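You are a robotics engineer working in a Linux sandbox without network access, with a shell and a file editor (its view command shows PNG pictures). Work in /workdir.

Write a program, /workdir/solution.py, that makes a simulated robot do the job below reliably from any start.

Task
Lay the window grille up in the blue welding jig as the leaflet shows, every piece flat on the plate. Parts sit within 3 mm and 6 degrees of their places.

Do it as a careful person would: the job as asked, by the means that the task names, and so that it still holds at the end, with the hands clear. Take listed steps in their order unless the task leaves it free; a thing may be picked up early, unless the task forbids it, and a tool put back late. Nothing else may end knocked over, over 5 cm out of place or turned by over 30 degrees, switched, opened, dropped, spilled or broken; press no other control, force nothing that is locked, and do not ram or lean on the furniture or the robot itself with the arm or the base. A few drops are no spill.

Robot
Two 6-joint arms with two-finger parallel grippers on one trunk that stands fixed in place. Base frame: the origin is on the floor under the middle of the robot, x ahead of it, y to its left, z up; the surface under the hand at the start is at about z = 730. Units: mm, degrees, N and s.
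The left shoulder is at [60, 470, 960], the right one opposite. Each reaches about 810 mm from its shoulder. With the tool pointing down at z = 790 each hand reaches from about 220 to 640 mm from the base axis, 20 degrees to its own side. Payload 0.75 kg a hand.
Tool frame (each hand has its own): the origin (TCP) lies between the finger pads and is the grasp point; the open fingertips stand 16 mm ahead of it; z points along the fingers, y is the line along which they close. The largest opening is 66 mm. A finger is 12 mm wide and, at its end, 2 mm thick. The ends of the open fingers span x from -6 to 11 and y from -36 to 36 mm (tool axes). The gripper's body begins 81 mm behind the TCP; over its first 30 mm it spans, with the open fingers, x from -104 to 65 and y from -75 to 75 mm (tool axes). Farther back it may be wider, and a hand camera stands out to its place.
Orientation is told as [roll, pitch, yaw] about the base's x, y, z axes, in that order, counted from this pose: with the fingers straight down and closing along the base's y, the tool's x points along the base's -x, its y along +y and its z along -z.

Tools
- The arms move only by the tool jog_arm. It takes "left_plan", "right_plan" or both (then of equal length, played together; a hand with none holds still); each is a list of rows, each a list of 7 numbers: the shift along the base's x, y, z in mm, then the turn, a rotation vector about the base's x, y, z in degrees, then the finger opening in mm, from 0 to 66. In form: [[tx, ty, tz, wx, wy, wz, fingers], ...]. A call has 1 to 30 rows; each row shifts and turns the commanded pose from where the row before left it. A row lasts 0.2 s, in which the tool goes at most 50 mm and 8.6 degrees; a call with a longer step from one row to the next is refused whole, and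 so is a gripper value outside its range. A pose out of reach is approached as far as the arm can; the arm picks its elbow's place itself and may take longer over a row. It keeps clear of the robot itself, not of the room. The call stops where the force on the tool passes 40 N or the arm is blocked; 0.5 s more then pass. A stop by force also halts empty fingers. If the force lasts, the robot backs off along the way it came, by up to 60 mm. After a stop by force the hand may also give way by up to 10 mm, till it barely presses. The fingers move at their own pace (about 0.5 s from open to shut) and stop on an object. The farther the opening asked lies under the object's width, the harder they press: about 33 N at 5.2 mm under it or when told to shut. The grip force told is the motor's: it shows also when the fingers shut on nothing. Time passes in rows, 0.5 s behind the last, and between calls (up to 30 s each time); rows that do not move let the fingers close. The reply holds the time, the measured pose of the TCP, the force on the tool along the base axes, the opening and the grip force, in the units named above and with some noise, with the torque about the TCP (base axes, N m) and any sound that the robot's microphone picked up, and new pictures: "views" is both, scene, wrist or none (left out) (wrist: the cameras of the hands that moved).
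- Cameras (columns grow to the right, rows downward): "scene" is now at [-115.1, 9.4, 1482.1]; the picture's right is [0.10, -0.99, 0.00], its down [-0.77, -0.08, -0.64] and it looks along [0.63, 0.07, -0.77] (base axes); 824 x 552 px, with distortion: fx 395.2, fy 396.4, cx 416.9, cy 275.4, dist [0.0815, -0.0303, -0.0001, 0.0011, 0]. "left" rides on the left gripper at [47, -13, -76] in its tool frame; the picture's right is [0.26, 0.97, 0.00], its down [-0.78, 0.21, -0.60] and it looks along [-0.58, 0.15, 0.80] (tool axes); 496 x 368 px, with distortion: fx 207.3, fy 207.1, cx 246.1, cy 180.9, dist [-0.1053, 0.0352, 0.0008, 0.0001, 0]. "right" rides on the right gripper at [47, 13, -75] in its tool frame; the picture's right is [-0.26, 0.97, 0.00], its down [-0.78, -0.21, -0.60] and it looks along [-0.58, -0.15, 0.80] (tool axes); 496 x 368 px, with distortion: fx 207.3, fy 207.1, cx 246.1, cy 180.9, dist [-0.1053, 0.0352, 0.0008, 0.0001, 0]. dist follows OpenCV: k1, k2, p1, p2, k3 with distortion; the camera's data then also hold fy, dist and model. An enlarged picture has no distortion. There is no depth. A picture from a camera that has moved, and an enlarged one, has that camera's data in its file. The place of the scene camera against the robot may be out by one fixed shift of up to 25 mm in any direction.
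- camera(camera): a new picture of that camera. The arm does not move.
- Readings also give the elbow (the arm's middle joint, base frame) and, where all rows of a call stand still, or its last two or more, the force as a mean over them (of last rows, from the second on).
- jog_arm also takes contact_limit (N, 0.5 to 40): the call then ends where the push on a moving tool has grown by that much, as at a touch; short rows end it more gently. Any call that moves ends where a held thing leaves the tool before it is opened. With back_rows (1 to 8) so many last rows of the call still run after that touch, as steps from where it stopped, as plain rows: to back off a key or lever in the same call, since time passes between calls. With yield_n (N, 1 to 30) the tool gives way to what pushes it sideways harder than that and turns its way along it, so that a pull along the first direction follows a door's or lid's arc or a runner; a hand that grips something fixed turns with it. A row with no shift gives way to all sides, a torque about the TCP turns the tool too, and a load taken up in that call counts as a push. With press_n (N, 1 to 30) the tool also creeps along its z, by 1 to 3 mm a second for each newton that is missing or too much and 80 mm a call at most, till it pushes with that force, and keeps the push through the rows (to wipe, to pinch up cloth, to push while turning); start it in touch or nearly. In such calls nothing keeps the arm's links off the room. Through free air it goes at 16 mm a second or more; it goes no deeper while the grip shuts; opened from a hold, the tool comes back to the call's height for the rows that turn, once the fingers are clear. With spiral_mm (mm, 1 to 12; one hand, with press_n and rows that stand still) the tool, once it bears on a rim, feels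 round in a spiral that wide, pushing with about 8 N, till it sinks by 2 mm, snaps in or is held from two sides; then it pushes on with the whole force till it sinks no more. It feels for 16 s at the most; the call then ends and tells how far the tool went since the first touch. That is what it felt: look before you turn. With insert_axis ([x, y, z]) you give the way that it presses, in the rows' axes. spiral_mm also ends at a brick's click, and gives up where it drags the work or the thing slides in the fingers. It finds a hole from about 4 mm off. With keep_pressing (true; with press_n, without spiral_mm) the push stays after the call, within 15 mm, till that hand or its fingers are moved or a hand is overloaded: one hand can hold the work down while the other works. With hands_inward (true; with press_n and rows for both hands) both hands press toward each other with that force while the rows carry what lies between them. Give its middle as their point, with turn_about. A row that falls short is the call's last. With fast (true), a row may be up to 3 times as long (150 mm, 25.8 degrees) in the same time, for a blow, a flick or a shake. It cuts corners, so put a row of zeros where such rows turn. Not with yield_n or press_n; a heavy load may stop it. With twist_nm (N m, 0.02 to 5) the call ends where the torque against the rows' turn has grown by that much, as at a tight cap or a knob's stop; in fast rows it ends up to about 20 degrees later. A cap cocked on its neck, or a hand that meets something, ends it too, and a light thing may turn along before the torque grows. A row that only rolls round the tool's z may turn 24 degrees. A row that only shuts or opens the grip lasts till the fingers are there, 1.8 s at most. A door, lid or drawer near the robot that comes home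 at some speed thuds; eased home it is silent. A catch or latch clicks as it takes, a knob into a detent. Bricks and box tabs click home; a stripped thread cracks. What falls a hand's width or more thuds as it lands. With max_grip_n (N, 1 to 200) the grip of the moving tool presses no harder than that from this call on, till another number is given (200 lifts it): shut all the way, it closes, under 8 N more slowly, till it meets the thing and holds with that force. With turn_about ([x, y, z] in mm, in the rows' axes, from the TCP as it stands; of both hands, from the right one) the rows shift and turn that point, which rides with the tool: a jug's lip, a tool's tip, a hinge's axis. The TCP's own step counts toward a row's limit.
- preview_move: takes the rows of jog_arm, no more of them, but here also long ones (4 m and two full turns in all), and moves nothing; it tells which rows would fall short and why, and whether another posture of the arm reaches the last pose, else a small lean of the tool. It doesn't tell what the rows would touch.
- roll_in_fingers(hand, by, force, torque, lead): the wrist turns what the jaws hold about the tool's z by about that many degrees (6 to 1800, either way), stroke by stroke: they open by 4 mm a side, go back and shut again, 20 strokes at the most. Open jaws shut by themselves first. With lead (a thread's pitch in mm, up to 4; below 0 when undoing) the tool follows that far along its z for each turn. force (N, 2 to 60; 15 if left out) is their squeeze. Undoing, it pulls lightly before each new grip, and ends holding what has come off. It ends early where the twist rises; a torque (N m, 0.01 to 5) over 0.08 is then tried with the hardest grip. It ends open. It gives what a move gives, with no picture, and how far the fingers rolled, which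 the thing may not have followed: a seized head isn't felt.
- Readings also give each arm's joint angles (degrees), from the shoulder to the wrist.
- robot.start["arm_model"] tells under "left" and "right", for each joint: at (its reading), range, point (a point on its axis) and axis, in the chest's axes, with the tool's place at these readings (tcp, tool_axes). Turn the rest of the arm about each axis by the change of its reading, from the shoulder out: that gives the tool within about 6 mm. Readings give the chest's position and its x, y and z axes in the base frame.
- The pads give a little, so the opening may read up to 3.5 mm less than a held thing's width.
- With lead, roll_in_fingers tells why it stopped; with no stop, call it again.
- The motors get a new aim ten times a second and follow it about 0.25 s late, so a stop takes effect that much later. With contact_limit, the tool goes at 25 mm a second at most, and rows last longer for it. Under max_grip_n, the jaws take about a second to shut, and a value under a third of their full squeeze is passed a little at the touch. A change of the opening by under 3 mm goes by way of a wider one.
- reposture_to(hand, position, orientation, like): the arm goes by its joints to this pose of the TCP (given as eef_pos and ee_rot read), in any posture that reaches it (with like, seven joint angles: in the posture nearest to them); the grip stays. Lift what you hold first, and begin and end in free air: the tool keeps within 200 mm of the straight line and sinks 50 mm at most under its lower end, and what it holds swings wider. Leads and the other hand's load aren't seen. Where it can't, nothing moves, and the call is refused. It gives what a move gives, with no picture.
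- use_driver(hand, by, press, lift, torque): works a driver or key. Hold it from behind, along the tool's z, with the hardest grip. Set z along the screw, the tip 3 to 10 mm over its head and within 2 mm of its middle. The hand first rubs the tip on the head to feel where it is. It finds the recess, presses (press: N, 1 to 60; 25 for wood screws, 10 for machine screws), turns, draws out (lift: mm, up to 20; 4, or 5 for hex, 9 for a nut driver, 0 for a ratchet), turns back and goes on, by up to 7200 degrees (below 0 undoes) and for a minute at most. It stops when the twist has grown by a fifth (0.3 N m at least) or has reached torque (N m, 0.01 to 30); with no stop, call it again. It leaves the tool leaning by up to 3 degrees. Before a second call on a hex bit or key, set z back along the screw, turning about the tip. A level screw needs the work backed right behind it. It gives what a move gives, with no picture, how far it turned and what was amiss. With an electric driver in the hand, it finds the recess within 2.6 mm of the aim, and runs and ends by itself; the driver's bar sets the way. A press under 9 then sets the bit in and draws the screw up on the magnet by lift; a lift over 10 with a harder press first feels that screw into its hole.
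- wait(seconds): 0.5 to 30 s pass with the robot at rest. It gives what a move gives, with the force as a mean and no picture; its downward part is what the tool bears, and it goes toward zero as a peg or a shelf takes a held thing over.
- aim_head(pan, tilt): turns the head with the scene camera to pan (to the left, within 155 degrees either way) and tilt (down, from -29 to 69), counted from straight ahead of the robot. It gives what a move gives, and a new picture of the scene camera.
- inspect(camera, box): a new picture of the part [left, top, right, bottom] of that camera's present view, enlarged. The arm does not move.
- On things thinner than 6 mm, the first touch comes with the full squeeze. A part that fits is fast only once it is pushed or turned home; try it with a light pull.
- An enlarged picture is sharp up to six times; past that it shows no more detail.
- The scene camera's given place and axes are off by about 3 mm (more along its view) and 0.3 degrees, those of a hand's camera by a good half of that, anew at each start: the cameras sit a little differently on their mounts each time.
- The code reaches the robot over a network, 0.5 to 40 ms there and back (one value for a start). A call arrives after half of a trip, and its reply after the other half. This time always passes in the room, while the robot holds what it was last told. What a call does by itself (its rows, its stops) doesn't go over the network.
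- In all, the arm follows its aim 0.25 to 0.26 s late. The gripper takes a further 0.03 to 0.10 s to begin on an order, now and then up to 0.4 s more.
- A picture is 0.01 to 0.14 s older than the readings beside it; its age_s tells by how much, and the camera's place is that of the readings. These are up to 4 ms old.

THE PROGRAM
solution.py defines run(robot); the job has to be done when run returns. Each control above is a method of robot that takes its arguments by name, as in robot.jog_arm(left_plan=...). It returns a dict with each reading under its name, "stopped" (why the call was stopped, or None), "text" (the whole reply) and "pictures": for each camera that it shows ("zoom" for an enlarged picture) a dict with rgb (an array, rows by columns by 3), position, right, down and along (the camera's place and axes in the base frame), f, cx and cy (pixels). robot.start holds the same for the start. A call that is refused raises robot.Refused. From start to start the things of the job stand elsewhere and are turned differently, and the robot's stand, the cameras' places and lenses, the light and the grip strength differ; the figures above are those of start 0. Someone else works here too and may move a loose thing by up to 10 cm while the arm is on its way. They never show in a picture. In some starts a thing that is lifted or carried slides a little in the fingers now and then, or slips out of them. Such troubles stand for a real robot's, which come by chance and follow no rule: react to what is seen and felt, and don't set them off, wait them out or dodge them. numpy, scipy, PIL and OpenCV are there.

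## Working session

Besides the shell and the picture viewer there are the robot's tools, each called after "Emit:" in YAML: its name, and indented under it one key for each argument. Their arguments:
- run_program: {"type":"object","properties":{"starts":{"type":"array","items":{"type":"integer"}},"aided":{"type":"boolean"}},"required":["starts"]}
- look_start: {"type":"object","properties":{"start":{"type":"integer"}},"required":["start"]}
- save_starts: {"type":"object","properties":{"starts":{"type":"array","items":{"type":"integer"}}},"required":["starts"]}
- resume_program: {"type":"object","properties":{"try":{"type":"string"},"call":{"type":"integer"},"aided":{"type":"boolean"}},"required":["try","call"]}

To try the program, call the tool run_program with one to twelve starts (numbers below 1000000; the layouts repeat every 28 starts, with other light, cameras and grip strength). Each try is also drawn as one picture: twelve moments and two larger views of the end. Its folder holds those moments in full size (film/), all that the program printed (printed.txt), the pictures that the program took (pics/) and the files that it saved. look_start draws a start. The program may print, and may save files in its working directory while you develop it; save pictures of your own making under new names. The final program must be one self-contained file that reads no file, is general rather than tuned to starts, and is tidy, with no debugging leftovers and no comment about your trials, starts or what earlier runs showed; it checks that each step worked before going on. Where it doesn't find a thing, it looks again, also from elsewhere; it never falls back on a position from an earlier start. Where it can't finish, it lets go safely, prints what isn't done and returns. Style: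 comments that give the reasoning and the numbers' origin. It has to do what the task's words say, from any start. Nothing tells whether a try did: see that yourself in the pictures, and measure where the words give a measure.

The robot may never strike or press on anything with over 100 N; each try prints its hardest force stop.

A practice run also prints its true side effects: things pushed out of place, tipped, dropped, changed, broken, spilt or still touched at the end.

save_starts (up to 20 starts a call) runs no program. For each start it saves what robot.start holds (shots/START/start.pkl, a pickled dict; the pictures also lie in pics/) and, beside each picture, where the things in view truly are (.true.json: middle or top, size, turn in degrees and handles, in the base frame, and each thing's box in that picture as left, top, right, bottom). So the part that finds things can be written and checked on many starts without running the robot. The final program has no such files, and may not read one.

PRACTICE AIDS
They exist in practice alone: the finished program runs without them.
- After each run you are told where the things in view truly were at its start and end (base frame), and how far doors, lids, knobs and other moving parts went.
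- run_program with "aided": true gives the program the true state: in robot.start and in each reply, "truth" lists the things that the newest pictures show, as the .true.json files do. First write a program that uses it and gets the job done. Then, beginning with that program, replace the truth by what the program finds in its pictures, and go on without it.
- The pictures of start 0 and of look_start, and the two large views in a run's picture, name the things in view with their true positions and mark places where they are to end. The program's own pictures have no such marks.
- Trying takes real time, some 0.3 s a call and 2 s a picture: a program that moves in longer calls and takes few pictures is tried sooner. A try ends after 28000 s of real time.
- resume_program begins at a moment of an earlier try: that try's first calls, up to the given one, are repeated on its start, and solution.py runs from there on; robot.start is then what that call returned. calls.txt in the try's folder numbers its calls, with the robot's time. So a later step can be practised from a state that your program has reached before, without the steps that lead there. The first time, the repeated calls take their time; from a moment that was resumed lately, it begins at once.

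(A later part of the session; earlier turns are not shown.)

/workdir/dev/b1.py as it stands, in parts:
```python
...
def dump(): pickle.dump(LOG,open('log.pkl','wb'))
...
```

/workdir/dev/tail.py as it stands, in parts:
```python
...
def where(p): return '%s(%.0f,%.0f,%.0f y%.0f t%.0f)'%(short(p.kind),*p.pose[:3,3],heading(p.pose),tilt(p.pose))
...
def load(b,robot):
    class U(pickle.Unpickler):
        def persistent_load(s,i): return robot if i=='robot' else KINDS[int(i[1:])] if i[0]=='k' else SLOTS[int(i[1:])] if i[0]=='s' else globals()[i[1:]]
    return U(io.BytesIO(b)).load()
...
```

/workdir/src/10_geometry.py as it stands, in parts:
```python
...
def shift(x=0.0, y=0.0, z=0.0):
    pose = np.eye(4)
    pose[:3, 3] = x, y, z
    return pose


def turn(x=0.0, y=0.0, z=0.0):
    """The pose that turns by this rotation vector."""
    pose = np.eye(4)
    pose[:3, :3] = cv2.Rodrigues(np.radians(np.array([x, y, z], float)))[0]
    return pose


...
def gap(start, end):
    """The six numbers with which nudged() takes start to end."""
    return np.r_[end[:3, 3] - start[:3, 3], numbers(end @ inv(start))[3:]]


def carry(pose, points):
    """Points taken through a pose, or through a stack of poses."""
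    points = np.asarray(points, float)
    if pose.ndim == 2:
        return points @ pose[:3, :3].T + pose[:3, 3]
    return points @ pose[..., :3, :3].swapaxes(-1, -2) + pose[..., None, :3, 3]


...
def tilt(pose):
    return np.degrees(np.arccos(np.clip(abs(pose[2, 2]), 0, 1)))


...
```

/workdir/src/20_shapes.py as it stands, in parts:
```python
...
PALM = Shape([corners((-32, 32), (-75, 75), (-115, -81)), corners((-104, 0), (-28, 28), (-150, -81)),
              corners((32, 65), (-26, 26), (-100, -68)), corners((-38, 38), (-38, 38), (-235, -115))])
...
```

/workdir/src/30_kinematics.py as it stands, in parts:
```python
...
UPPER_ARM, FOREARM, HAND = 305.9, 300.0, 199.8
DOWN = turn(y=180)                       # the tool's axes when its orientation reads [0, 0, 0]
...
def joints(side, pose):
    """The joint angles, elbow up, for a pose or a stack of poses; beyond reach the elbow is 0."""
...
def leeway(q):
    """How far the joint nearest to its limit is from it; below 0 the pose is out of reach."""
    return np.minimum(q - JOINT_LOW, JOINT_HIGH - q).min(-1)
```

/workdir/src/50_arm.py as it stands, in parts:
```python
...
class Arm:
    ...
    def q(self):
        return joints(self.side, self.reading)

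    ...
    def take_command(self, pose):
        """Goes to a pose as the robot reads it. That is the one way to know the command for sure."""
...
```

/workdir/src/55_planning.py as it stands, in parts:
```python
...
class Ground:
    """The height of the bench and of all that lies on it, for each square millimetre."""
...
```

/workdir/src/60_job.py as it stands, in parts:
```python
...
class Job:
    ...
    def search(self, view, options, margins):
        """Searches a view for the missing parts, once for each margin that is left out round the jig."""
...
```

```bash
cd /workdir && cat dev/u5.py; cat dev/s.sh dev/e.sh; grep left runs/020_start5/lag.txt | awk '{printf "%s %s %s | q %s %s %s %s %s %s | lag %s %s %s %s %s %s\n",$1,$2,$4,$5,$6,$7,$8,$9,$10,$11,$12,$13,$14,$15,$16}' | awk 'NR%2==0' | head -120
```

```text
for run in sys.argv[1:]:
  R=[l.split() for l in open(run+'/lag.txt')]
  for side in ('left','right'):
    A=np.array([[float(x) for x in r[4:]] for r in R if r[1] in('rise','travel') and r[2]==side])
    if len(A)<10: continue
    q,lag,slack=A[:,:6],A[:,6:12],A[:,12:18]
    sag=np.array([friction(x)[0] for x in q]); band=np.array([friction(x)[1] for x in q])
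    out=[]; keep=reach_of(q)>0.35
    for k in range(6):
        for sg in(1,-1):
            m=(slack[:,k]*sg>0.9*band[:,k])&keep
            e=(lag-sag-sg*band)[m,k]
            out.append('%5.2f'%np.median(e)+('~%.2f'%(1.48*np.median(abs(e-np.median(e)))) if k in(1,2) else '') if m.sum()>3 else '  -  '+'     '*(k in(1,2)))
        out.append('|')
    print(run[5:],side[0],len(A),' '.join(out))
#!/bin/bash
# short story of a try
grep -h "TROUBLE\|RESULT\|PICK\|PUT \|LEAD False\|STOPPED\|SOUND\|moved\|Error\|Traceback" $1/dev.txt | sed -E 's/ q \[.*//; s/ open .*//; s/ +/ /g; s/\[ /[/g; s/^\[([0-9]+) [0-9]+s\]/\1/; s/RESULT/=/; s/PICK //' | cut -c1-${2:-110}
#!/bin/bash
# only the bad news of several tries
for d in "$@"; do echo "== $d $(tail -2 $d/printed.txt | tr '\n' ' ' | cut -c1-160) laid $(grep -c 'RESULT.* ok' $d/dev.txt) put $(grep -c '\] PUT ' $d/dev.txt)"; grep -h "TROUBLE\|BAD\|LEAD False\|STOPPED\|SOUND\|Error" $d/dev.txt | sed -E 's/ +/ /g; s/\[ /[/g; s/^\[([0-9]+) [0-9]+s\]/\1/' | cut -c1-120 | tr '\n' ';'; echo; done
13 travel 0 | q -52.74 25.74 91.23 7.21 33.55 -130.2 | lag -0.31 -0.36 -0.15 0.08 -0.15 -0.32
18 travel 0 | q -64.23 56.99 34.98 29.02 98.58 19.11 | lag -0.14 -0.6 -0.4 -0.02 0.11 -0.04
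22 travel 0 | q -50.06 20.92 91.08 15.14 43.62 101.06 | lag -0.27 -0.28 -0.2 0.33 0.04 -0.48
42 travel 0 | q -53.67 45.25 82.33 1.22 54.32 37.59 | lag 0.0 -0.25 -0.25 0.05 0.12 -0.18
46 slide 0 | q -53.59 45.7 82.93 2.69 53.03 36.18 | lag -0.3 -0.41 0.07 -0.11 -0.32 0.05
48 slide 0 | q -53.53 46.09 83.08 2.0 52.03 37.23 | lag 0.19 -0.46 -0.37 0.03 -0.01 -0.0
50 slide 0 | q -53.76 48.0 83.28 2.36 50.75 36.62 | lag 0.16 -0.54 -0.14 0.11 -0.32 -0.33
52 fingers 0 | q -53.47 48.61 82.87 2.63 49.65 36.32 | lag 0.12 -0.56 -0.63 0.09 -0.03 -0.2
55 travel 1 | q -70.19 54.2 82.5 66.43 51.85 -32.52 | lag -0.28 -0.23 -1.44 0.21 0.52 -0.11
58 slide 1 | q -70.08 57.48 81.43 67.96 51.62 -35.04 | lag -0.4 -0.35 -1.13 0.77 0.3 -0.61
60 slide 0 | q -72.42 55.24 82.89 66.92 53.65 -35.52 | lag -0.22 -1.95 -0.14 -0.1 0.19 0.47
62 rise 0 | q -72.47 46.62 83.29 61.03 56.95 -26.27 | lag -0.17 -2.06 -0.62 0.52 0.04 -0.05
93 travel 0 | q -48.54 53.3 64.41 -6.62 57.04 -137.42 | lag -0.06 -0.37 -0.43 -0.25 0.17 0.36
97 slide 0 | q -48.35 53.88 64.54 -6.89 56.52 -136.83 | lag -0.39 -0.44 -0.22 0.16 -0.02 -0.74
99 slide 0 | q -48.54 56.03 65.12 -6.83 53.86 -136.88 | lag -0.05 -0.46 -0.06 0.02 -0.28 -0.04
101 fingers 0 | q -48.33 56.79 65.01 -6.79 53.14 -136.93 | lag 0.11 -0.61 0.11 0.31 -0.17 -0.43
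105 travel 1 | q -73.59 44.9 109.65 76.84 49.47 -54.63 | lag -0.12 -0.25 -1.08 0.19 0.42 -0.15
108 slide 1 | q -73.32 46.23 109.14 77.57 49.5 -55.8 | lag -0.27 3.62 -1.61 2.68 0.6 -4.01
110 slide 0 | q -74.51 43.89 109.43 74.6 50.79 -53.48 | lag -1.85 1.1 0.17 0.99 0.92 -3.22
112 travel 0 | q 11.58 -9.28 98.69 -0.63 90.0 11.18 | lag 0.47 -1.45 3.64 0.38 -2.29 0.44
123 slide 0 | q -44.16 33.4 101.23 -14.48 38.57 -126.7 | lag -0.61 0.54 1.77 -1.97 -2.68 2.12
125 slide 0 | q -44.47 33.41 101.89 -14.67 37.73 -126.74 | lag -0.66 0.61 2.22 -2.6 -3.47 2.88
127 slide 0 | q -44.38 33.81 102.47 -15.61 36.62 -125.45 | lag -0.16 0.97 0.93 -2.26 -2.89 2.28
129 slide 0 | q -44.55 40.02 102.79 -16.71 30.07 -124.3 | lag 0.04 1.29 0.74 -3.82 -2.99 4.15
131 rise 1 | q -44.2 28.66 98.95 -11.71 44.74 -129.96 | lag -0.31 -0.88 1.32 -1.69 -2.76 1.57
136 slide 1 | q -38.47 49.79 96.35 82.92 42.4 -39.72 | lag -1.19 1.56 0.75 2.94 1.35 -4.33
138 fingers 1 | q -38.81 51.27 95.52 83.93 42.83 -41.13 | lag -1.15 1.44 0.42 2.82 1.3 -4.38
140 rise 0 | q -40.56 38.94 97.47 71.35 45.11 -25.87 | lag -0.64 -0.43 1.08 3.06 0.36 -4.32
148 travel 0 | q -29.32 52.85 62.68 -26.18 54.63 70.93 | lag -0.76 -0.78 3.32 -0.84 -3.72 1.74
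151 slide 0 | q -29.6 51.16 64.99 -26.13 53.79 71.5 | lag -0.92 -2.58 3.97 -0.62 -4.39 1.56
153 slide 0 | q -29.91 55.94 67.41 -28.18 47.05 74.95 | lag -0.45 -0.45 2.97 -0.67 -3.94 1.38
162 fingers 0 | q -29.66 56.8 66.84 -28.22 46.57 75.23 | lag -0.42 -0.56 2.32 -0.78 -3.94 1.3
165 move_jig 0 | q -40.8 39.16 102.16 -37.2 27.2 77.66 | lag -0.08 0.65 0.99 -2.7 -2.94 3.25
167 move_jig 0 | q -40.66 39.57 101.66 -38.41 27.71 78.83 | lag 0.92 0.9 0.66 -2.55 -3.4 3.22
169 fingers 0 | q -39.62 39.5 100.25 -36.35 31.18 76.8 | lag -0.76 -0.33 1.31 -2.3 -3.63 2.27
173 travel 0 | q 11.76 -9.04 98.45 -0.59 90.2 11.46 | lag 0.3 -1.69 3.87 0.63 -2.48 0.17
185 slide 0 | q -23.79 41.01 84.35 2.22 55.68 62.04 | lag -0.3 -1.68 3.26 1.01 -3.86 -0.81
187 slide 0 | q -24.31 40.45 85.66 2.46 54.8 62.06 | lag -0.88 0.03 3.0 1.07 -3.88 -1.15
189 slide 0 | q -24.45 46.65 86.99 2.92 47.26 61.16 | lag -0.84 0.39 1.49 1.27 -3.6 -1.76
191 rise 1 | q -24.43 39.36 81.81 1.54 60.19 62.48 | lag -0.36 -2.16 2.5 0.74 -3.61 -0.54
197 slide 1 | q -57.33 49.95 64.59 -4.22 58.83 -147.37 | lag -0.67 -2.23 2.79 -0.83 -3.34 0.54
199 slide 1 | q -57.71 49.29 66.39 -4.43 57.31 -147.86 | lag -0.54 -1.96 2.53 -1.46 -3.26 1.28
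201 slide 1 | q -57.59 49.96 66.36 -4.81 57.21 -147.4 | lag -0.12 -0.32 1.58 -0.98 -3.27 1.14
203 slide 1 | q -57.6 52.61 67.67 -4.93 52.84 -147.06 | lag -0.71 -0.04 2.14 -0.81 -3.27 0.48
207 slide 1 | q -57.44 53.85 68.02 -4.22 50.74 -147.54 | lag -1.24 0.07 2.23 -1.5 -2.86 0.41
213 slide 1 | q -57.64 54.4 67.32 -3.7 51.23 -148.27 | lag -1.43 0.19 0.94 -1.59 -2.7 0.46
217 rise 0 | q -58.34 50.68 63.73 -3.4 58.3 -148.81 | lag -0.36 -1.83 1.75 -0.58 -2.88 0.03
223 slide 0 | q -13.71 75.64 24.39 -15.22 47.04 -92.84 | lag 0.24 -4.17 5.98 -2.42 -4.05 3.33
225 slide 0 | q -13.74 74.13 27.86 -16.46 45.82 -91.16 | lag -0.2 -3.21 4.71 -1.89 -3.16 2.62
227 slide 0 | q -13.73 74.5 28.03 -16.71 44.74 -91.13 | lag 0.27 -1.57 4.69 -1.8 -3.4 2.75
229 slide 0 | q -13.74 78.95 27.55 -16.94 40.81 -90.33 | lag 0.14 -1.48 4.0 -2.45 -2.91 2.82
231 rise 1 | q -13.69 76.17 17.64 -13.16 53.13 -95.73 | lag 0.09 -5.84 7.44 -2.31 -4.85 2.81
235 slide 1 | q -13.63 40.26 93.57 -23.21 44.21 -77.22 | lag 0.31 0.92 1.33 -1.69 -1.66 2.65
237 fingers 1 | q -13.85 41.42 94.1 -23.85 43.79 -75.94 | lag -0.11 0.73 1.37 -1.69 -2.3 2.42
240 travel 0 | q 11.75 -9.15 98.6 -0.7 90.08 11.15 | lag 0.29 -1.67 3.72 0.75 -2.36 0.46
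250 slide 0 | q -8.74 41.89 88.69 -31.47 56.52 -68.45 | lag -0.18 0.35 1.7 -1.03 -1.43 1.89
252 slide 0 | q -8.8 41.92 89.43 -31.89 55.85 -68.2 | lag 0.46 0.41 1.91 -1.32 -1.84 2.64
254 slide 0 | q -8.85 42.07 89.81 -31.64 55.49 -67.9 | lag -0.09 0.9 0.76 -1.62 -1.47 2.77
256 slide 0 | q -8.74 47.52 89.8 -33.77 50.57 -64.45 | lag 0.25 1.11 0.77 -1.79 -1.56 2.97
258 rise 1 | q -8.69 38.81 86.93 -29.64 59.98 -72.11 | lag 0.2 -1.21 1.16 -1.19 -1.5 2.34
263 slide 1 | q -37.63 71.28 27.32 -23.92 66.33 -124.05 | lag -0.41 -4.12 5.64 -1.98 -4.01 2.92
265 slide 1 | q -37.82 70.2 30.16 -24.78 64.93 -122.75 | lag -0.34 -3.93 5.34 -2.1 -3.82 2.96
267 slide 1 | q -37.68 72.47 32.4 -25.45 60.76 -120.98 | lag 0.11 -1.16 2.92 -1.81 -2.86 2.14
271 fingers 1 | q -37.92 74.41 31.9 -26.14 59.52 -120.47 | lag -0.31 -1.5 3.86 -1.82 -3.26 2.69
275 travel 0 | q -15.01 55.58 56.83 -7.4 63.99 -105.27 | lag 0.29 -0.57 3.1 -0.75 -2.7 1.56
279 slide 0 | q -14.7 56.49 54.8 -8.44 69.41 -104.1 | lag 0.31 -0.68 3.26 -0.89 -2.62 1.35
281 slide 0 | q -14.71 56.5 56.27 -8.63 67.89 -104.03 | lag 0.1 -0.59 2.69 -1.01 -2.33 1.48
283 slide 0 | q -14.7 59.07 58.0 -9.05 62.8 -103.13 | lag 0.31 -0.3 2.86 -0.93 -2.83 1.52
285 fingers 0 | q -14.69 59.69 58.53 -8.81 61.73 -103.09 | lag 0.24 -0.19 2.4 -0.84 -2.5 1.4
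290 travel 1 | q -44.04 47.27 68.5 0.95 61.07 133.67 | lag -0.64 -0.83 3.61 -0.3 -4.34 -0.07
294 slide 1 | q -44.08 45.29 71.83 -0.0 58.28 134.22 | lag -0.71 -2.57 3.92 -0.37 -4.71 0.35
296 slide 1 | q -44.4 45.22 73.26 -0.15 56.63 134.08 | lag -0.62 -0.82 3.24 -0.32 -4.18 0.07
298 slide 1 | q -44.25 46.89 73.63 0.1 54.53 134.1 | lag -0.5 -0.45 3.29 -0.44 -4.45 -0.03
300 slide 1 | q -44.46 49.16 73.66 0.05 51.88 133.83 | lag -0.83 0.86 3.13 -0.16 -5.06 -0.23
306 slide 1 | q -44.31 49.15 73.67 -0.39 51.72 133.35 | lag 0.27 0.29 2.64 0.07 -4.21 -0.79
312 rise 1 | q -44.06 44.93 67.86 -0.91 62.8 133.11 | lag -0.38 -2.69 3.05 -0.19 -4.26 0.31
316 slide 1 | q -45.75 43.97 74.01 5.44 55.56 128.26 | lag -0.42 -2.32 3.55 0.51 -4.43 -0.6
318 slide 1 | q -46.43 43.41 75.44 5.69 54.23 127.89 | lag -0.75 -2.23 3.56 0.21 -4.59 -0.59
320 slide 1 | q -46.29 46.04 76.96 6.01 49.75 127.21 | lag -0.3 -0.42 2.24 0.21 -3.99 -0.87
324 slide 1 | q -46.6 47.86 76.7 6.65 47.85 126.47 | lag -0.03 0.19 3.16 0.03 -3.96 -0.47
330 slide 1 | q -46.43 47.85 76.74 6.26 47.77 126.79 | lag 0.43 0.21 3.14 0.27 -3.85 -0.49
334 travel 1 | q -47.54 43.09 76.81 11.17 51.32 122.73 | lag -0.85 -0.53 3.29 1.01 -4.36 -1.5
338 slide 1 | q -48.29 41.83 79.29 12.77 49.21 121.6 | lag -0.92 -2.05 3.19 1.04 -4.06 -1.95
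340 slide 1 | q -48.59 41.87 80.08 13.03 48.29 120.71 | lag -0.81 -0.28 2.89 0.97 -3.99 -1.44
342 slide 1 | q -48.35 44.56 80.7 13.25 45.27 120.04 | lag -0.42 -0.16 1.99 1.35 -4.11 -1.81
346 slide 1 | q -48.46 46.49 80.5 13.85 42.79 119.42 | lag -0.25 0.52 2.79 1.23 -3.68 -1.65
352 slide 1 | q -48.36 46.46 80.54 13.78 42.73 119.77 | lag 0.44 0.51 2.86 1.0 -4.0 -1.03
356 travel 1 | q -27.83 37.39 95.8 24.11 48.86 72.6 | lag -0.3 0.38 2.54 2.2 -3.34 -2.75
359 slide 1 | q -28.16 41.1 98.09 26.79 43.6 69.24 | lag -0.9 0.63 2.51 3.31 -3.58 -4.08
361 rise 0 | q -28.16 34.61 93.95 22.23 53.49 75.34 | lag -0.35 -1.48 2.55 1.77 -3.76 -2.01
369 travel 0 | q -11.95 37.63 91.87 -14.26 51.56 -66.21 | lag -0.18 0.85 1.64 -0.57 -2.16 1.34
373 slide 0 | q -12.49 37.72 91.8 -11.93 53.87 -68.32 | lag 0.37 0.43 1.85 -0.86 -2.36 1.59
375 slide 0 | q -12.42 37.77 92.36 -12.26 53.33 -67.57 | lag 0.33 0.72 1.91 -0.76 -2.37 1.48
377 slide 0 | q -12.45 43.07 93.56 -13.11 47.34 -66.34 | lag -0.25 0.93 1.44 -0.59 -2.21 1.31
379 fingers 0 | q -12.66 43.91 93.03 -12.88 46.29 -66.47 | lag -0.05 0.88 0.97 -0.86 -1.87 1.53
382 travel 1 | q -39.66 54.62 56.46 -9.36 73.22 -38.83 | lag -0.52 -0.28 2.36 -0.07 -2.18 0.41
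386 slide 1 | q -39.75 53.11 58.94 -8.53 72.81 -39.01 | lag -0.87 -1.94 2.35 0.24 -2.2 -0.52
388 slide 1 | q -40.01 53.69 59.12 -8.48 72.08 -39.67 | lag -0.83 -0.31 1.38 -0.12 -2.05 0.67
390 slide 1 | q -39.86 55.09 60.42 -8.48 69.44 -38.55 | lag -0.36 0.05 1.8 0.18 -1.87 -0.02
392 slide 1 | q -40.36 58.18 60.18 -9.05 66.4 -38.72 | lag -0.78 0.29 1.62 0.18 -1.85 0.13
396 rise 0 | q -40.32 54.44 57.07 -8.76 72.61 -39.27 | lag -0.33 -1.74 1.47 -0.06 -1.99 -0.01
403 slide 0 | q -20.61 51.49 63.58 -3.02 63.81 58.6 | lag -0.87 -2.56 3.99 1.02 -3.99 -0.75
405 slide 0 | q -20.95 50.83 65.34 -2.42 62.57 58.04 | lag -0.85 -0.58 3.36 0.81 -3.58 -0.54
407 slide 0 | q -21.06 51.64 65.16 -2.52 62.24 58.1 | lag -0.31 -0.75 2.65 0.63 -3.75 -0.11
409 slide 0 | q -20.94 55.9 66.5 -2.79 55.87 58.19 | lag -0.27 -0.29 2.38 0.76 -3.41 -0.68
411 rise 1 | q -20.83 50.42 60.27 -3.44 68.21 58.04 | lag -0.33 -3.01 3.12 0.68 -3.6 -0.08
415 slide 1 | q -72.44 67.55 55.11 60.26 55.48 -19.83 | lag -1.3 1.05 -0.05 2.06 0.59 -2.87
417 fingers 1 | q -72.7 68.77 53.25 61.77 56.54 -20.72 | lag -1.43 1.1 -0.06 1.09 0.03 -2.78
419 rise 0 | q -74.12 60.69 55.65 56.79 59.85 -14.18 | lag -0.74 -1.08 0.29 1.62 0.01 -2.73
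456 travel 0 | q -66.04 29.25 74.62 27.38 63.62 -77.3 | lag -1.05 -0.08 2.3 1.0 -1.45 -2.07
460 travel 0 | q 3.41 10.0 100.64 -6.21 37.7 4.59 | lag 0.18 -0.46 3.1 0.6 -3.12 -0.05
464 travel 0 | q 24.1 65.82 39.39 2.28 71.88 111.3 | lag 0.6 -1.75 5.32 0.3 -5.25 0.19
468 travel 0 | q 11.76 -9.27 98.61 -0.92 90.14 11.55 | lag -0.26 -1.63 3.72 0.68 -2.42 0.07
477 travel 0 | q -35.81 -10.58 120.96 20.67 44.73 -49.67 | lag -1.05 -0.03 2.75 2.25 -1.78 -3.22
481 travel 0 | q 11.95 -9.21 98.52 -0.75 90.02 11.35 | lag 0.1 -1.67 3.8 0.78 -2.31 0.28
484 rise 0 | q 21.23 60.69 44.55 12.79 66.82 -75.89 | lag 0.31 -2.43 1.92 -0.13 -1.97 0.7
492 travel 0 | q -66.05 29.22 74.74 27.42 63.53 -77.54 | lag -1.05 -0.05 2.17 0.96 -1.36 -1.83
496 travel 0 | q 3.41 10.02 100.74 -6.34 37.38 4.63 | lag 0.17 -0.48 3.01 0.73 -2.81 -0.09
500 travel 0 | q 24.1 65.96 39.13 2.23 71.9 111.42 | lag 0.58 -1.89 5.58 0.34 -5.28 0.1
504 travel 0 | q 11.45 -9.04 98.57 -0.71 90.0 11.45 | lag 0.06 -1.86 3.76 0.45 -2.29 0.19
```

```bash
cd /workdir && awk -F'[][ ]' '$2>=101 && $2<=113' runs/020_start5/dev.txt | cut -c1-200; grep -E "^(10[4-9]|11[0-2]) " runs/020_start5/lag.txt; sed -n 104,114p runs/020_start5/calls.txt | cut -c1-400
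```

```text
[101 240s]    fingers 0 -> 19.5 grip 32.2
[103 242s]    fit grasp s [ 81] seen 390 d [-0.2  0.0  0.4  0.1  0.8  0.1] sd [ 0.1  1.0  0.6  0.6  0.5  0.1] #8
[103 242s]    tip in part [-0.1 -1.8 -0.2] roll 89.1 lean 11.8
[103 242s] PUTTING left roll 89
[103 242s] TROUBLE there is no room to put the short mitred tube down
[103 242s]    fit last s [ 81] seen 390 d [-0.2  0.0  0.4  0.1  0.8  0.1] sd [ 0.1  1.0  0.6  0.6  0.5  0.1] #9
[103 242s] PUTTING left roll 89
[105 252s]    travel miss [ 2.2  1.1  1.2  0.2 -0.5  0.3]
[106 252s]    fit grasp s [ 90] seen 395 d [-1.0 -1.4  0.9  1.1 -0.1  1.6] sd [ 0.4  1.0  0.3  0.3  0.5  0.4] #10
[106 252s]    tip in part [-1.5 -0.4 -0.2] roll 89.0 lean 20.1
[107 254s]    slide 1 miss [-0.1  0.8 -9.4  0.2 -0.2  0.1] F [-1.9  3.8  3.6] w 19.5
[108 255s]    slide 1 miss [ -0.0   0.6 -14.4   0.3  -0.3  -0.1] F [-2.5  5.7  1.5] w 19.5
[109 257s]    fingers 25.5 -> 25.2 grip 0.0
[110 259s]    slide 1 miss [-9.9 -1.5  0.6 -0.1 -0.1 -0.3] F [ 1.8 -5.7 -7.1] w 25.2
[111 261s] PUT SHORT(312,154,760 y-90 t0)
[112 267s]    travel miss [ -8.3   1.5 -14.9   0.5   0.7  -0.5]
105 travel left 1 -73.59 44.9 109.65 76.84 49.47 -54.63 -0.12 -0.25 -1.08 0.19 0.42 -0.15 -0.28 0.55 -0.42 0.15 -0.15 -0.2 -1.9 5.3 3.1
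107 slide left 1 -73.33 46.25 109.23 77.88 49.49 -55.96 0.35 1.58 -1.18 1.25 0.62 -2.01 0.28 0.55 -0.42 0.15 0.15 -0.2 -1.9 3.8 3.6
108 slide left 1 -73.32 46.23 109.14 77.57 49.5 -55.8 -0.27 3.62 -1.61 2.68 0.6 -4.01 -0.28 0.55 -0.42 0.15 0.15 -0.2 -2.5 5.7 1.5
109 fingers left 1 -73.35 46.29 108.85 77.33 49.81 -55.77 -0.24 3.56 -1.32 2.92 0.28 -4.04 -0.28 0.55 -0.42 0.15 0.15 -0.2 -0.8 4.5 2.9
110 slide left 0 -74.51 43.89 109.43 74.6 50.79 -53.48 -1.85 1.1 0.17 0.99 0.92 -3.22 -0.28 -0.55 0.42 -0.15 0.15 0.2 1.8 -5.7 -7.1
111 rise left 0 -73.44 31.96 109.62 66.4 52.51 -38.99 -1.34 0.87 0.46 1.69 0.86 -3.72 -0.28 -0.55 0.36 -0.15 0.15 0.2 0.9 -4.5 -5.3
112 travel left 0 11.58 -9.28 98.69 -0.63 90.0 11.18 0.47 -1.45 3.64 0.38 -2.29 0.44 0.28 0.21 0.42 -0.15 -0.15 -0.2 2.8 0.6 3.8
104 249.6 s jog_arm
105 252.5 s jog_arm
106 252.5 s inspect
107 253.7 s jog_arm
108 254.7 s jog_arm
109 256.8 s jog_arm
110 258.9 s jog_arm
111 260.7 s jog_arm
112 267.0 s jog_arm
113 267.0 s inspect
114 267.0 s inspect
```

```bash
cd /workdir && cat > solution.py <<'EOF'
def run(robot):
    r = robot.preview_move(left_plan=[[0,0,-5,0,0,0,0]]*5)
    print({k:v for k,v in r.items() if k!='pictures'})
    r = robot.jog_arm(left_plan=[[0,0,-5,0,0,0,0]]*4, views='none')
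    print({k:v for k,v in r.items() if k!='pictures'})
    r = robot.jog_arm(left_plan=[[0,0,10,0,0,0,0]]*4, views='none')
    print(r['text'])
    r = robot.preview_move(left_plan=[[0,0,5,0,0,0,0]]*3)
    print({k:v for k,v in r.items() if k!='pictures'})
EOF
```

```text
(no output)
```

Emit:
resume_program:
  try: "020_start5"
  call: 106

```text
start 5: the program ran to its end; ended at 255 s after 4 calls; force stops 0; side effects: grille stile1 is still touched; picture: runs/021_start5/film.png
truly, at the start (base frame, mm): welding jig middle [578.0, 10.0, 754.0], turned -90.0 degrees; long mitred tube middle [734.0, 261.0, 752.0], turned -93.0 degrees; long mitred tube middle [463.0, 307.0, 752.0], turned -90.0 degrees; short mitred tube middle [568.0, 307.0, 752.0], turned -90.0 degrees; short mitred tube middle [335.0, 123.0, 740.0], turned 86.0 degrees; square-cut tube middle [631.0, 352.0, 752.0], turned -70.0 degrees; square-cut tube middle [342.0, 325.0, 749.0], turned 30.0 degrees; round hoop middle [627.0, -462.0, 740.0], turned -85.0 degrees; round hoop middle [337.0, -268.0, 740.0], turned 8.0 degrees; round hoop middle [748.0, -309.0, 752.0], turned -37.0 degrees; round hoop middle [531.0, -350.0, 752.0], turned 42.0 degrees; brass square middle [437.0, -271.0, 752.0], turned 118.0 degrees; brass square middle [394.0, -355.0, 752.0], turned -144.0 degrees; brass oval middle [629.0, -223.0, 752.0], turned -27.0 degrees; brass oval middle [384.0, -94.0, 752.0], turned 141.0 degrees; white job board middle [563.0, 10.0, 736.0], turned -90.0 degrees
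truly, at the end (base frame, mm): welding jig middle [578.0, 10.0, 754.0], turned -90.0 degrees; long mitred tube middle [734.0, 261.0, 752.0], turned -93.0 degrees; long mitred tube middle [463.0, 307.0, 752.0], turned -90.0 degrees; short mitred tube middle [568.0, 307.0, 752.0], turned -90.0 degrees; short mitred tube middle [329.0, 157.0, 798.0], turned -90.0 degrees; square-cut tube middle [631.0, 352.0, 752.0], turned -70.0 degrees; square-cut tube middle [342.0, 325.0, 749.0], turned 30.0 degrees; round hoop middle [627.0, -462.0, 740.0], turned -85.0 degrees; round hoop middle [337.0, -268.0, 740.0], turned 8.0 degrees; round hoop middle [748.0, -309.0, 752.0], turned -37.0 degrees; round hoop middle [531.0, -350.0, 752.0], turned 42.0 degrees; brass square middle [437.0, -271.0, 752.0], turned 118.0 degrees; brass square middle [394.0, -355.0, 752.0], turned -144.0 degrees; brass oval middle [629.0, -223.0, 752.0], turned -27.0 degrees; brass oval middle [513.0, -241.0, 752.0], turned 135.0 degrees; white job board middle [563.0, 10.0, 736.0], turned -90.0 degrees
t hand out of reach, approached as far as the arm can: row 2 (row 2: the arm would meet the robot's body; short by 5.0 mm and 0.0 degrees)\nright_eef_pos: [298.0, -520.6, 1049.1]\nright_ee_rot: [0.1, 0.0, -0.4]\nright_wrist_force: [1.2, 1.1, -0.8]\nright_wrist_torque: [-0.02, -0.02, -0.01]\nright_gripper_width: 65.1\nright_grip_force: 0.0\nright_joint angles: [-12.1, -21.8, 0.0, 114.1, 0.1, 87.8, -11.8]\nright_elbow: [3.9, -459.7, 1259.6]\nleft joints allow a turn about the tool's z of: [20.0, -120.0]\nchest position: [-0.0, -0.1, 960.0]\nchest axes: [[1.0, 0.0, 0.0], [0.0, 1.0, 0.0], [0.0, 0.0, 1.0]]\nhead pan, tilt: [0.0, 50.0]", 'time': 253.4, 'left_eef_pos': [306.7, 156.3, 770.2], 'left_ee_rot':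 [48.6, 1.0, -84.2], 'left_wrist_force': [-3.1, 5.2, 4.0], 'left_wrist_torque': [0.11, -0.07, 0.08], 'left_gripper_width': 19.1, 'left_grip_force': 32.9, 'left_joint angles': [73.6, 34.4, 0.0, 120.5, -77.3, 49.3, 55.1], 'left_elbow': [123.6, 259.6, 1175.0], 'left hand out of reach, approached as far as the arm can': "row 2 (row 2: the arm would meet the robot's body; short by 5.0 mm and 0.0 degrees)", 'right_eef_pos': [298.0, -520.6, 1049.1], 'right_ee_rot': [0.1, 0.0, -0.4], 'right_wrist_force': [1.2, 1.1, -0.8], 'right_wrist_torque': [-0.02, -0.02, -0.01], 'right_gripper_width': 65.1, 'right_grip_force': 0.0, 'right_joint angles': [-12.1, -21.8, 0.0, 114.1, 0.1, 87.8, -11.8], 'right_elbow': [3.9, -459.7, 1259.6], "left joints allow a turn about the tool's z of": [20.0, -120.0], 'chest position': [-0.0, -0.1, 960.0], 'chest axes': [[1.0, 0.0, 0.0], [0.0, 1.0, 0.0], [0.0, 0.0, 1.0]], 'head pan, tilt': [0.0, 50.0]}
time: 254.8
left_eef_pos: [307.8, 154.1, 804.0]
left_ee_rot: [48.6, 1.0, -83.8]
left_wrist_force: [2.4, -5.8, -8.1]
left_wrist_torque: [-0.2, 0.12, -0.05]
left_gripper_width: 19.1
left_grip_force: 33.0
left_joint angles: [73.5, 28.7, 0.0, 120.8, -72.7, 50.8, 48.3]
left_elbow: [116.8, 279.4, 1193.5]
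right_eef_pos: [298.0, -520.7, 1049.1]
right_ee_rot: [0.1, 0.0, -0.4]
right_wrist_force: [1.1, -0.1, -0.5]
right_wrist_torque: [0.0, 0.01, 0.01]
right_gripper_width: 65.1
right_grip_force: 0.0
right_joint angles: [-12.1, -21.8, 0.0, 114.1, 0.1, 87.8, -11.8]
right_elbow: [3.9, -459.7, 1259.6]
left joints allow a turn about the tool's z of: [30.0, -120.0]
chest position: [-0.0, -0.1, 960.0]
chest axes: [[1.0, 0.0, 0.0], [0.0, 1.0, 0.0], [0.0, 0.0, 1.0]]
head pan, tilt: [0.0, 50.0]
{'stopped': None, 'text': 'every row is in reach', 'every row is in reach': ''}
```

```bash
cd /workdir && cat src/10* src/20* src/30* src/40* src/45* src/50* > solution.py && cat >> solution.py <<'EOF'
import pickle
def run(robot):
    out=[]
    rng=np.random.default_rng(1)
    for side,sg in (('left',1),('right',-1)):
        arm=Arm(robot,side)
        other=Arm(robot,'right' if side=='left' else 'left')
        other.take_command(shift(300,-sg*520,1050)@DOWN)
        arm.take_command(shift(420,sg*250,950)@DOWN)
        n=0
        while n<150:
            y=sg*rng.uniform(-60,560); z=rng.uniform(735,790)
            a=rng.uniform(0,2*np.pi); l=rng.uniform(0,56)
            R=turn(l*np.cos(a),l*np.sin(a),0)@turn(z=rng.uniform(-180,180))@DOWN
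            A=shift(400,y,z)@R
            qs=joints(side,np.array([shift(x,y,z)@R for x in (400,350,300,260,220)]))
            if leeway(qs).min()<0 or abs(np.diff(qs[:,5])).max()>60 or abs(qs[0,5]-arm.q[5])>120: continue
            g=gap(arm.command,A)
            r=robot.preview_move(**{side+'_plan':[[*g.round(1).tolist(),40]]+[[-10,0,0,0,0,0,40]]*22})
            out.append((side,A,r['text'])); n+=1
    pickle.dump(out,open('prev.pkl','wb'))
    print(out[0][2][:600])
EOF
```

```text
(no output)
```

Emit:
run_program:
  starts: [0]

```text
start 0: the program ran to its end; ended at 10 s after 304 calls; force stops 0; side effects: none; picture: runs/022_start0/film.png
truly, at the start (base frame, mm): welding jig middle [578.0, 10.0, 754.0], turned -90.0 degrees; long mitred tube middle [713.0, 346.0, 752.0], turned -98.0 degrees; long mitred tube middle [469.0, 375.0, 752.0], turned 89.0 degrees; short mitred tube middle [562.0, 340.0, 752.0], turned -91.0 degrees; short mitred tube middle [374.0, 232.0, 752.0], turned 61.0 degrees; square-cut tube middle [620.0, 307.0, 752.0], turned -90.0 degrees; square-cut tube middle [663.0, 359.0, 752.0], turned -89.0 degrees; round hoop middle [410.0, -357.0, 752.0], turned -23.0 degrees; round hoop middle [657.0, -373.0, 752.0], turned 86.0 degrees; round hoop middle [496.0, -428.0, 749.0], turned -14.0 degrees; round hoop middle [619.0, -453.0, 740.0], turned -22.0 degrees; brass square middle [381.0, 8.0, 752.0], turned -133.0 degrees; brass square middle [597.0, -243.0, 752.0], turned 115.0 degrees; brass oval middle [320.0, -95.0, 740.0], turned -29.0 degrees; brass oval middle [512.0, -181.0, 752.0], turned 86.0 degrees; white job board middle [563.0, 10.0, 736.0], turned -90.0 degrees
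truly, at the end (base frame, mm): welding jig middle [578.0, 10.0, 754.0], turned -90.0 degrees; long mitred tube middle [713.0, 346.0, 752.0], turned -98.0 degrees; long mitred tube middle [469.0, 375.0, 752.0], turned 89.0 degrees; short mitred tube middle [562.0, 340.0, 752.0], turned -91.0 degrees; short mitred tube middle [374.0, 232.0, 752.0], turned 61.0 degrees; square-cut tube middle [620.0, 307.0, 752.0], turned -90.0 degrees; square-cut tube middle [663.0, 359.0, 752.0], turned -89.0 degrees; round hoop middle [410.0, -357.0, 752.0], turned -23.0 degrees; round hoop middle [657.0, -373.0, 752.0], turned 86.0 degrees; round hoop middle [496.0, -428.0, 749.0], turned -14.0 degrees; round hoop middle [619.0, -453.0, 740.0], turned -22.0 degrees; brass square middle [381.0, 8.0, 752.0], turned -133.0 degrees; brass square middle [597.0, -243.0, 752.0], turned 115.0 degrees; brass oval middle [320.0, -95.0, 740.0], turned -29.0 degrees; brass oval middle [512.0, -181.0, 752.0], turned 86.0 degrees; white job board middle [563.0, 10.0, 736.0], turned -90.0 degrees
left hand would fall short: row 20, 21, 22, 23 (row 20: the arm would meet the robot's body; short by 8.0 mm and 0.0 degrees; no clear posture reaches the last pose from here)
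```

```bash
cd /workdir && cat dev/go.sh; cat > dev/v1.py <<'EOF'
import re,pickle
out=pickle.load(open('runs/022_start0/prev.pkl','rb'))
rows=[]
for side,A,t in out:
    m=re.search(r"row (\d+): the arm would meet the robot's body; short by ([\d.]+)",t)
    if not m or int(m[1])<2:
        P=carry(shift(-220)@A,PALM.points)
        rows.append((side,None,P[:,0].min(),A[1,3],t[:90])); continue
    x=-10*(int(m[1])-1)+float(m[2])
    B=shift(x)@A
    P=carry(B,PALM.points); 
    sol=[carry(B,s) for s in PALM.solids]
    w=carry(B,[0,0,-HAND])
    rows.append((side,B[0,3],[ (round(s[s[:,0].argmin(),0]),round(s[s[:,0].argmin(),2])) for s in sol],round(A[1,3]),w.round(),round(tilt(B))))
hit=[r for r in rows if r[1] is not None]
print(len(hit),len(rows))
for r in sorted(hit,key=lambda r:abs(r[3]))[::3]: print(r[0][0],round(r[1]),*r[2:])
print('no hit')
for r in sorted([r for r in rows if r[1] is None],key=lambda r:abs(r[3]))[::8]: print(r[0][0],round(r[2]),round(r[3]),r[4])
EOF
dev/go.sh dev/v1.py
```

```text
#!/bin/bash
# usage: go.sh test.py args : runs a test with all src modules loaded
t=$1; shift; cat /workdir/src/[0-9]*.py /workdir/dev/dbg.py $t > /tmp/_go_$$.py; PYTHONPATH=$PYTHONPATH:/workdir/dev python3 /tmp/_go_$$.py "$@"; rm /tmp/_go_$$.py
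298 300
l 349 [(229, 799), (223, 844), (228, 762), (131, 860)] 1 [185.00 -20.00 871.00] 56
l 229 [(170, 874), (195, 836), (229, 867), (211, 891)] 4 [ 276.00   80.00  967.00] 27
r 289 [(168, 832), (198, 886), (214, 837), (147, 955)] 5 [ 201.00    2.00  943.00] 26
l 341 [(245, 847), (167, 824), (305, 867), (167, 932)] 11 [ 218.00   32.00  922.00] 39
r 256 [(159, 857), (204, 902), (168, 838), (150, 975)] 13 [210.00  -7.00 952.00] 14
r 221 [(170, 846), (215, 846), (153, 835), (177, 881)] -15 [227.00 -10.00 965.00] 2
l 210 [(172, 887), (207, 922), (143, 872), (168, 1007)] 21 [ 209.00   21.00  972.00] 0
l 226 [(177, 831), (228, 804), (210, 849), (221, 855)] 22 [ 293.00  167.00  875.00] 53
r 239 [(163, 902), (219, 937), (175, 888), (185, 1023)] -23 [239.00 -21.00 987.00] 0
r 277 [(168, 858), (174, 922), (240, 849), (167, 982)] 29 [224.00 -36.00 956.00] 25
l 250 [(155, 865), (198, 903), (159, 832), (141, 968)] 33 [201.00 -30.00 945.00] 24
r 251 [(156, 877), (192, 914), (210, 875), (171, 1000)] -36 [216.00 -23.00 975.00] 11
l 257 [(162, 835), (204, 886), (165, 833), (146, 960)] -39 [206.00  -1.00 942.00] 19
l 242 [(160, 895), (212, 930), (168, 868), (170, 1006)] 41 [226.00  -2.00 975.00] 13
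l 198 [(181, 850), (215, 846), (149, 848), (185, 887)] 50 [ 242.00   35.00  964.00] 14
l 270 [(159, 864), (202, 914), (185, 862), (149, 988)] 55 [ 209.00   35.00  970.00] 19
r 242 [(173, 839), (177, 817), (245, 824), (206, 862)] -59 [269.00 -10.00 940.00] 16
l 229 [(171, 829), (225, 823), (173, 821), (194, 863)] 62 [ 260.00   80.00  939.00] 10
l 286 [(159, 825), (186, 880), (176, 804), (109, 925)] 63 [ 174.00   23.00  926.00] 37
r 236 [(165, 845), (145, 840), (244, 829), (188, 876)] -68 [245.00 -56.00 958.00] 4
l 343 [(225, 819), (160, 809), (286, 869), (138, 907)] 70 [ 195.00   92.00  922.00] 49
r 236 [(165, 871), (186, 895), (230, 837), (201, 905)] -73 [ 259.00 -136.00  972.00] 19
r 225 [(196, 853), (166, 821), (264, 812), (225, 855)] -81 [ 308.00 -180.00  896.00] 40
r 319 [(184, 769), (188, 816), (234, 800), (128, 881)] -87 [183.00 -76.00 886.00] 43
r 242 [(160, 897), (212, 935), (170, 877), (172, 1015)] -91 [228.00 -72.00 983.00] 7
r 217 [(203, 882), (239, 884), (237, 821), (253, 890)] -93 [ 335.00 -152.00  919.00] 41
l 231 [(169, 858), (178, 832), (237, 841), (206, 877)] 103 [ 274.00   48.00  951.00] 20
r 264 [(192, 882), (221, 915), (172, 849), (161, 986)] -107 [ 213.00 -153.00  956.00] 20
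r 225 [(173, 878), (225, 858), (204, 864), (216, 902)] -111 [287.00 -73.00 962.00] 21
l 224 [(155, 870), (178, 922), (131, 858), (117, 989)] 117 [ 166.00  155.00  975.00] 20
r 243 [(178, 856), (227, 894), (172, 846), (188, 979)] -121 [ 240.00 -105.00  946.00] 5
l 241 [(165, 859), (218, 861), (204, 833), (202, 886)] 126 [ 252.00  177.00  972.00] 15
l 276 [(165, 824), (178, 873), (160, 794), (94, 916)] 129 [ 153.00  112.00  914.00] 38
l 218 [(179, 852), (231, 828), (196, 838), (219, 874)] 140 [ 303.00  112.00  926.00] 26
l 261 [(166, 872), (217, 914), (196, 860), (181, 995)] 144 [ 236.00  148.00  967.00] 7
r 219 [(179, 876), (226, 852), (212, 854), (225, 895)] -146 [ 299.00 -176.00  949.00] 25
l 220 [(177, 871), (229, 854), (181, 860), (207, 899)] 149 [ 286.00  136.00  961.00] 20
l 219 [(184, 880), (234, 853), (207, 861), (228, 899)] 154 [ 311.00  130.00  947.00] 29
l 259 [(173, 830), (213, 883), (168, 840), (156, 953)] 159 [ 214.00   75.00  940.00] 28
l 200 [(179, 853), (212, 844), (145, 841), (179, 884)] 162 [ 230.00  176.00  959.00] 10
l 238 [(181, 837), (229, 835), (170, 823), (191, 870)] 164 [ 243.00  170.00  953.00] 2
r 222 [(168, 903), (212, 930), (151, 875), (172, 1011)] -167 [ 220.00 -214.00  972.00] 14
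l 235 [(178, 842), (225, 841), (166, 829), (187, 876)] 177 [ 237.00  178.00  960.00] 1
l 252 [(163, 873), (210, 913), (169, 849), (161, 986)] 179 [ 219.00  214.00  960.00] 14
l 214 [(180, 874), (224, 852), (161, 844), (193, 890)] 183 [ 258.00  108.00  947.00] 26
r 235 [(166, 865), (216, 859), (209, 849), (206, 896)] -188 [ 257.00 -195.00  974.00] 7
r 240 [(204, 832), (240, 828), (175, 817), (203, 864)] -192 [ 247.00 -202.00  945.00] 4
r 219 [(198, 866), (236, 835), (171, 832), (208, 873)] -199 [ 273.00 -303.00  915.00] 36
r 277 [(169, 820), (213, 850), (209, 843), (171, 932)] -201 [226.00 -89.00 899.00] 38
l 260 [(157, 871), (204, 919), (176, 875), (152, 997)] 203 [ 213.00  154.00  975.00] 20
l 281 [(171, 849), (209, 882), (217, 866), (168, 966)] 207 [ 220.00  122.00  934.00] 32
r 235 [(162, 876), (218, 872), (189, 855), (196, 904)] -209 [ 255.00 -187.00  985.00] 9
l 230 [(171, 859), (226, 845), (196, 842), (209, 886)] 213 [ 279.00  202.00  954.00] 15
l 254 [(176, 840), (210, 849), (235, 819), (212, 874)] 217 [ 258.00  242.00  954.00] 7
l 245 [(177, 826), (226, 825), (221, 802), (217, 854)] 221 [ 268.00  254.00  938.00] 11
r 229 [(171, 861), (225, 851), (198, 826), (210, 878)] -224 [ 281.00 -163.00  950.00] 24
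r 224 [(175, 822), (182, 756), (240, 821), (215, 819)] -227 [292.00 -87.00 872.00] 51
r 214 [(183, 846), (193, 822), (239, 809), (227, 855)] -228 [ 313.00 -190.00  907.00] 32
r 269 [(170, 857), (187, 872), (237, 867), (183, 972)] -229 [ 235.00 -175.00  953.00] 19
r 250 [(200, 781), (234, 838), (174, 807), (188, 889)] -234 [233.00 -88.00 893.00] 47
l 235 [(173, 846), (227, 831), (205, 832), (213, 874)] 236 [ 278.00  266.00  942.00] 15
r 253 [(172, 821), (228, 821), (203, 805), (203, 853)] -238 [ 254.00 -229.00  939.00] 3
l 255 [(193, 797), (228, 854), (172, 820), (176, 911)] 242 [ 226.00  112.00  910.00] 42
l 249 [(173, 846), (224, 841), (216, 838), (210, 880)] 249 [ 256.00  219.00  958.00] 9
l 248 [(172, 891), (209, 925), (160, 860), (154, 997)] 257 [ 209.00  208.00  967.00] 18
r 230 [(166, 890), (215, 928), (159, 879), (176, 1012)] -259 [ 227.00 -274.00  979.00] 5
r 234 [(167, 816), (222, 818), (174, 828), (190, 859)] -262 [ 251.00 -180.00  933.00] 25
l 316 [(195, 771), (205, 836), (196, 787), (117, 867)] 265 [ 177.00  184.00  887.00] 53
l 237 [(165, 872), (220, 870), (176, 857), (188, 905)] 273 [ 246.00  269.00  987.00] 3
l 221 [(174, 837), (169, 792), (243, 816), (210, 841)] 280 [ 289.00  383.00  897.00] 38
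l 285 [(172, 795), (201, 779), (225, 841), (162, 880)] 285 [ 211.00  156.00  892.00] 48
r 212 [(179, 868), (152, 847), (248, 827), (208, 877)] -287 [ 290.00 -359.00  927.00] 32
r 262 [(174, 857), (214, 881), (227, 861), (197, 976)] -296 [ 240.00 -256.00  954.00] 13
l 232 [(191, 851), (230, 846), (165, 833), (191, 881)] 306 [ 237.00  286.00  961.00] 6
r 205 [(189, 839), (234, 823), (182, 853), (220, 872)] -307 [ 309.00 -240.00  918.00] 38
r 241 [(162, 870), (216, 897), (173, 829), (178, 961)] -310 [ 233.00 -216.00  932.00] 28
r 250 [(194, 809), (231, 865), (172, 837), (184, 918)] -317 [ 232.00 -172.00  919.00] 47
r 239 [(163, 845), (203, 845), (153, 789), (150, 888)] -322 [ 204.00 -164.00  854.00] 54
l 257 [(202, 782), (228, 842), (174, 794), (175, 900)] 324 [ 220.00  213.00  898.00] 36
r 234 [(165, 873), (221, 870), (174, 862), (189, 907)] -324 [ 248.00 -316.00  988.00] 5
r 226 [(173, 858), (223, 840), (210, 841), (217, 882)] -339 [ 283.00 -371.00  945.00] 19
l 220 [(178, 893), (225, 872), (213, 866), (224, 911)] 358 [ 296.00  350.00  971.00] 23
l 281 [(166, 806), (208, 839), (197, 840), (155, 909)] 366 [ 215.00  233.00  887.00] 48
l 204 [(199, 891), (233, 849), (169, 850), (211, 883)] 376 [ 284.00  237.00  898.00] 53
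l 211 [(227, 877), (262, 834), (224, 863), (267, 883)] 388 [ 367.00  383.00  894.00] 51
l 218 [(203, 871), (248, 842), (217, 824), (248, 869)] 407 [ 340.00  474.00  908.00] 44
l 208 [(225, 862), (259, 817), (218, 829), (263, 857)] 421 [ 363.00  465.00  867.00] 54
r 215 [(186, 826), (234, 797), (209, 843), (232, 849)] -446 [ 317.00 -573.00  864.00] 55
r 214 [(188, 847), (200, 828), (240, 805), (232, 857)] -453 [ 320.00 -476.00  904.00] 33
l 213 [(196, 857), (236, 824), (228, 828), (246, 866)] 468 [ 326.00  432.00  904.00] 36
r 209 [(185, 900), (231, 872), (176, 873), (211, 913)] -473 [ 295.00 -528.00  961.00] 31
r 216 [(175, 850), (225, 825), (167, 809), (197, 855)] -483 [ 270.00 -586.00  905.00] 36
r 211 [(182, 843), (231, 823), (179, 838), (212, 871)] -495 [ 296.00 -470.00  926.00] 26
r 215 [(179, 849), (171, 867), (244, 802), (216, 874)] -508 [ 301.00 -479.00  926.00] 27
l 216 [(191, 886), (239, 860), (201, 838), (231, 884)] 516 [ 321.00  424.00  926.00] 44
r 214 [(166, 780), (217, 788), (160, 810), (187, 826)] -526 [ 255.00 -654.00  889.00] 42
r 219 [(180, 873), (215, 877), (226, 826), (226, 892)] -533 [ 299.00 -489.00  943.00] 27
l 236 [(167, 858), (162, 814), (242, 851), (197, 870)] 538 [ 259.00  642.00  941.00] 32
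r 272 [(180, 757), (198, 820), (165, 782), (124, 854)] -555 [ 179.00 -691.00  871.00] 55
l 237 [(165, 826), (220, 814), (197, 840), (201, 862)] 559 [ 260.00  672.00  915.00] 35
no hit
r -26 -92 right hand would fall short: row 1, 2, 3, 4, 5, 6, 7, 8, 9, 10, 11, 12, 13, 14, 15, 16, 17
```

```bash
cd /workdir && cat > dev/v1.py <<'EOF'
import re,pickle
out=pickle.load(open('runs/022_start0/prev.pkl','rb'))
B=[]
for side,A,t in out:
    m=re.search(r"row (\d+): the arm would meet the robot's body; short by ([\d.]+)",t)
    if m and int(m[1])>1: B.append(shift(-10*(int(m[1])-1)+float(m[2]))@A)
B=np.array(B)
pts=np.concatenate([a + np.outer(np.linspace(0, 1, 7), b - a) for a, b, _, _ in PALM.edges])
for name,P in (('bulk',Ground.BULK),('all',pts)):
  W=carry(B,P)
  for Z in (860,880,900,920,950):
    x=np.where(W[...,2]<Z,W[...,0],999).min(1)
    x=np.minimum(x,B[:,0,3]-25)
    print(name,Z,np.percentile(x,[0,10,50,90,97,100]))
W=carry(B,pts)
x=np.minimum(np.where(W[...,2]<900,W[...,0],999).min(1),B[:,0,3]-25)
for i in np.argsort(-x)[:12]: print(x[i].round(),B[i,:3,3],round(tilt(B[i])),carry(B[i],[0,0,-HAND]),W[i,W[i,:,0].argmin()])
EOF
dev/go.sh dev/v1.py
```

```text
bulk 860 [ 140.31  161.47  175.41  193.00  206.01  254.00]
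bulk 880 [ 137.67  160.86  173.74  190.00  204.23  254.00]
bulk 900 [ 137.67  160.86  173.53  189.17  204.23  254.00]
bulk 920 [ 137.67  160.86  173.53  189.17  204.23  254.00]
bulk 950 [ 137.67  160.86  173.53  189.17  204.23  254.00]
all 860 [ 116.69  156.13  170.89  189.64  193.87  206.00]
all 880 [ 102.20  153.01  169.61  184.34  191.03  195.00]
all 900 [ 101.88  151.40  169.46  183.00  190.00  193.00]
all 920 [  94.49  149.48  169.39  183.00  190.00  193.00]
all 950 [  89.91  145.64  169.12  183.00  190.00  193.00]
193.0 [ 218.00  257.33  787.28] 53 [ 343.77  158.70  907.17] [ 207.88  202.54  887.80]
193.0 [ 218.00  407.18  764.60] 44 [ 340.07  474.02  907.95] [ 203.15  449.22  870.53]
193.0 [ 218.00  503.12  776.52] 46 [ 347.09  439.62  915.17] [ 209.98  474.19  887.46]
192.0 [ 217.00  197.94  784.10] 33 [ 325.87  192.97  951.55] [ 197.58  224.75  894.16]
192.0 [217.00 -93.15 768.29] 41 [ 334.71 -152.08  918.59] [ 203.07 -106.65  881.58]
191.0 [ 216.00  516.36  783.04] 44 [ 321.05  424.35  925.94] [ 191.09  472.27  886.22]
191.0 [ 216.00 -286.92  780.14] 48 [ 354.67 -342.38  912.86] [ 215.50 -311.07  892.50]
190.0 [ 215.00  220.89  756.26] 48 [ 320.58  326.58  888.94] [ 193.12  266.09  859.64]
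190.0 [ 215.00 -557.59  764.81] 53 [ 335.86 -454.36  885.88] [ 200.26 -496.20  860.85]
190.0 [ 215.00 -429.35  782.64] 52 [ 364.31 -378.62  905.33] [ 221.44 -389.96  890.42]
190.0 [ 215.00 -278.04  767.89] 50 [ 333.16 -374.42  896.99] [ 199.72 -326.76  870.86]
190.0 [ 217.00  165.09  783.55] 31 [ 317.55  137.56  953.99] [ 189.89  169.24  895.16]
```

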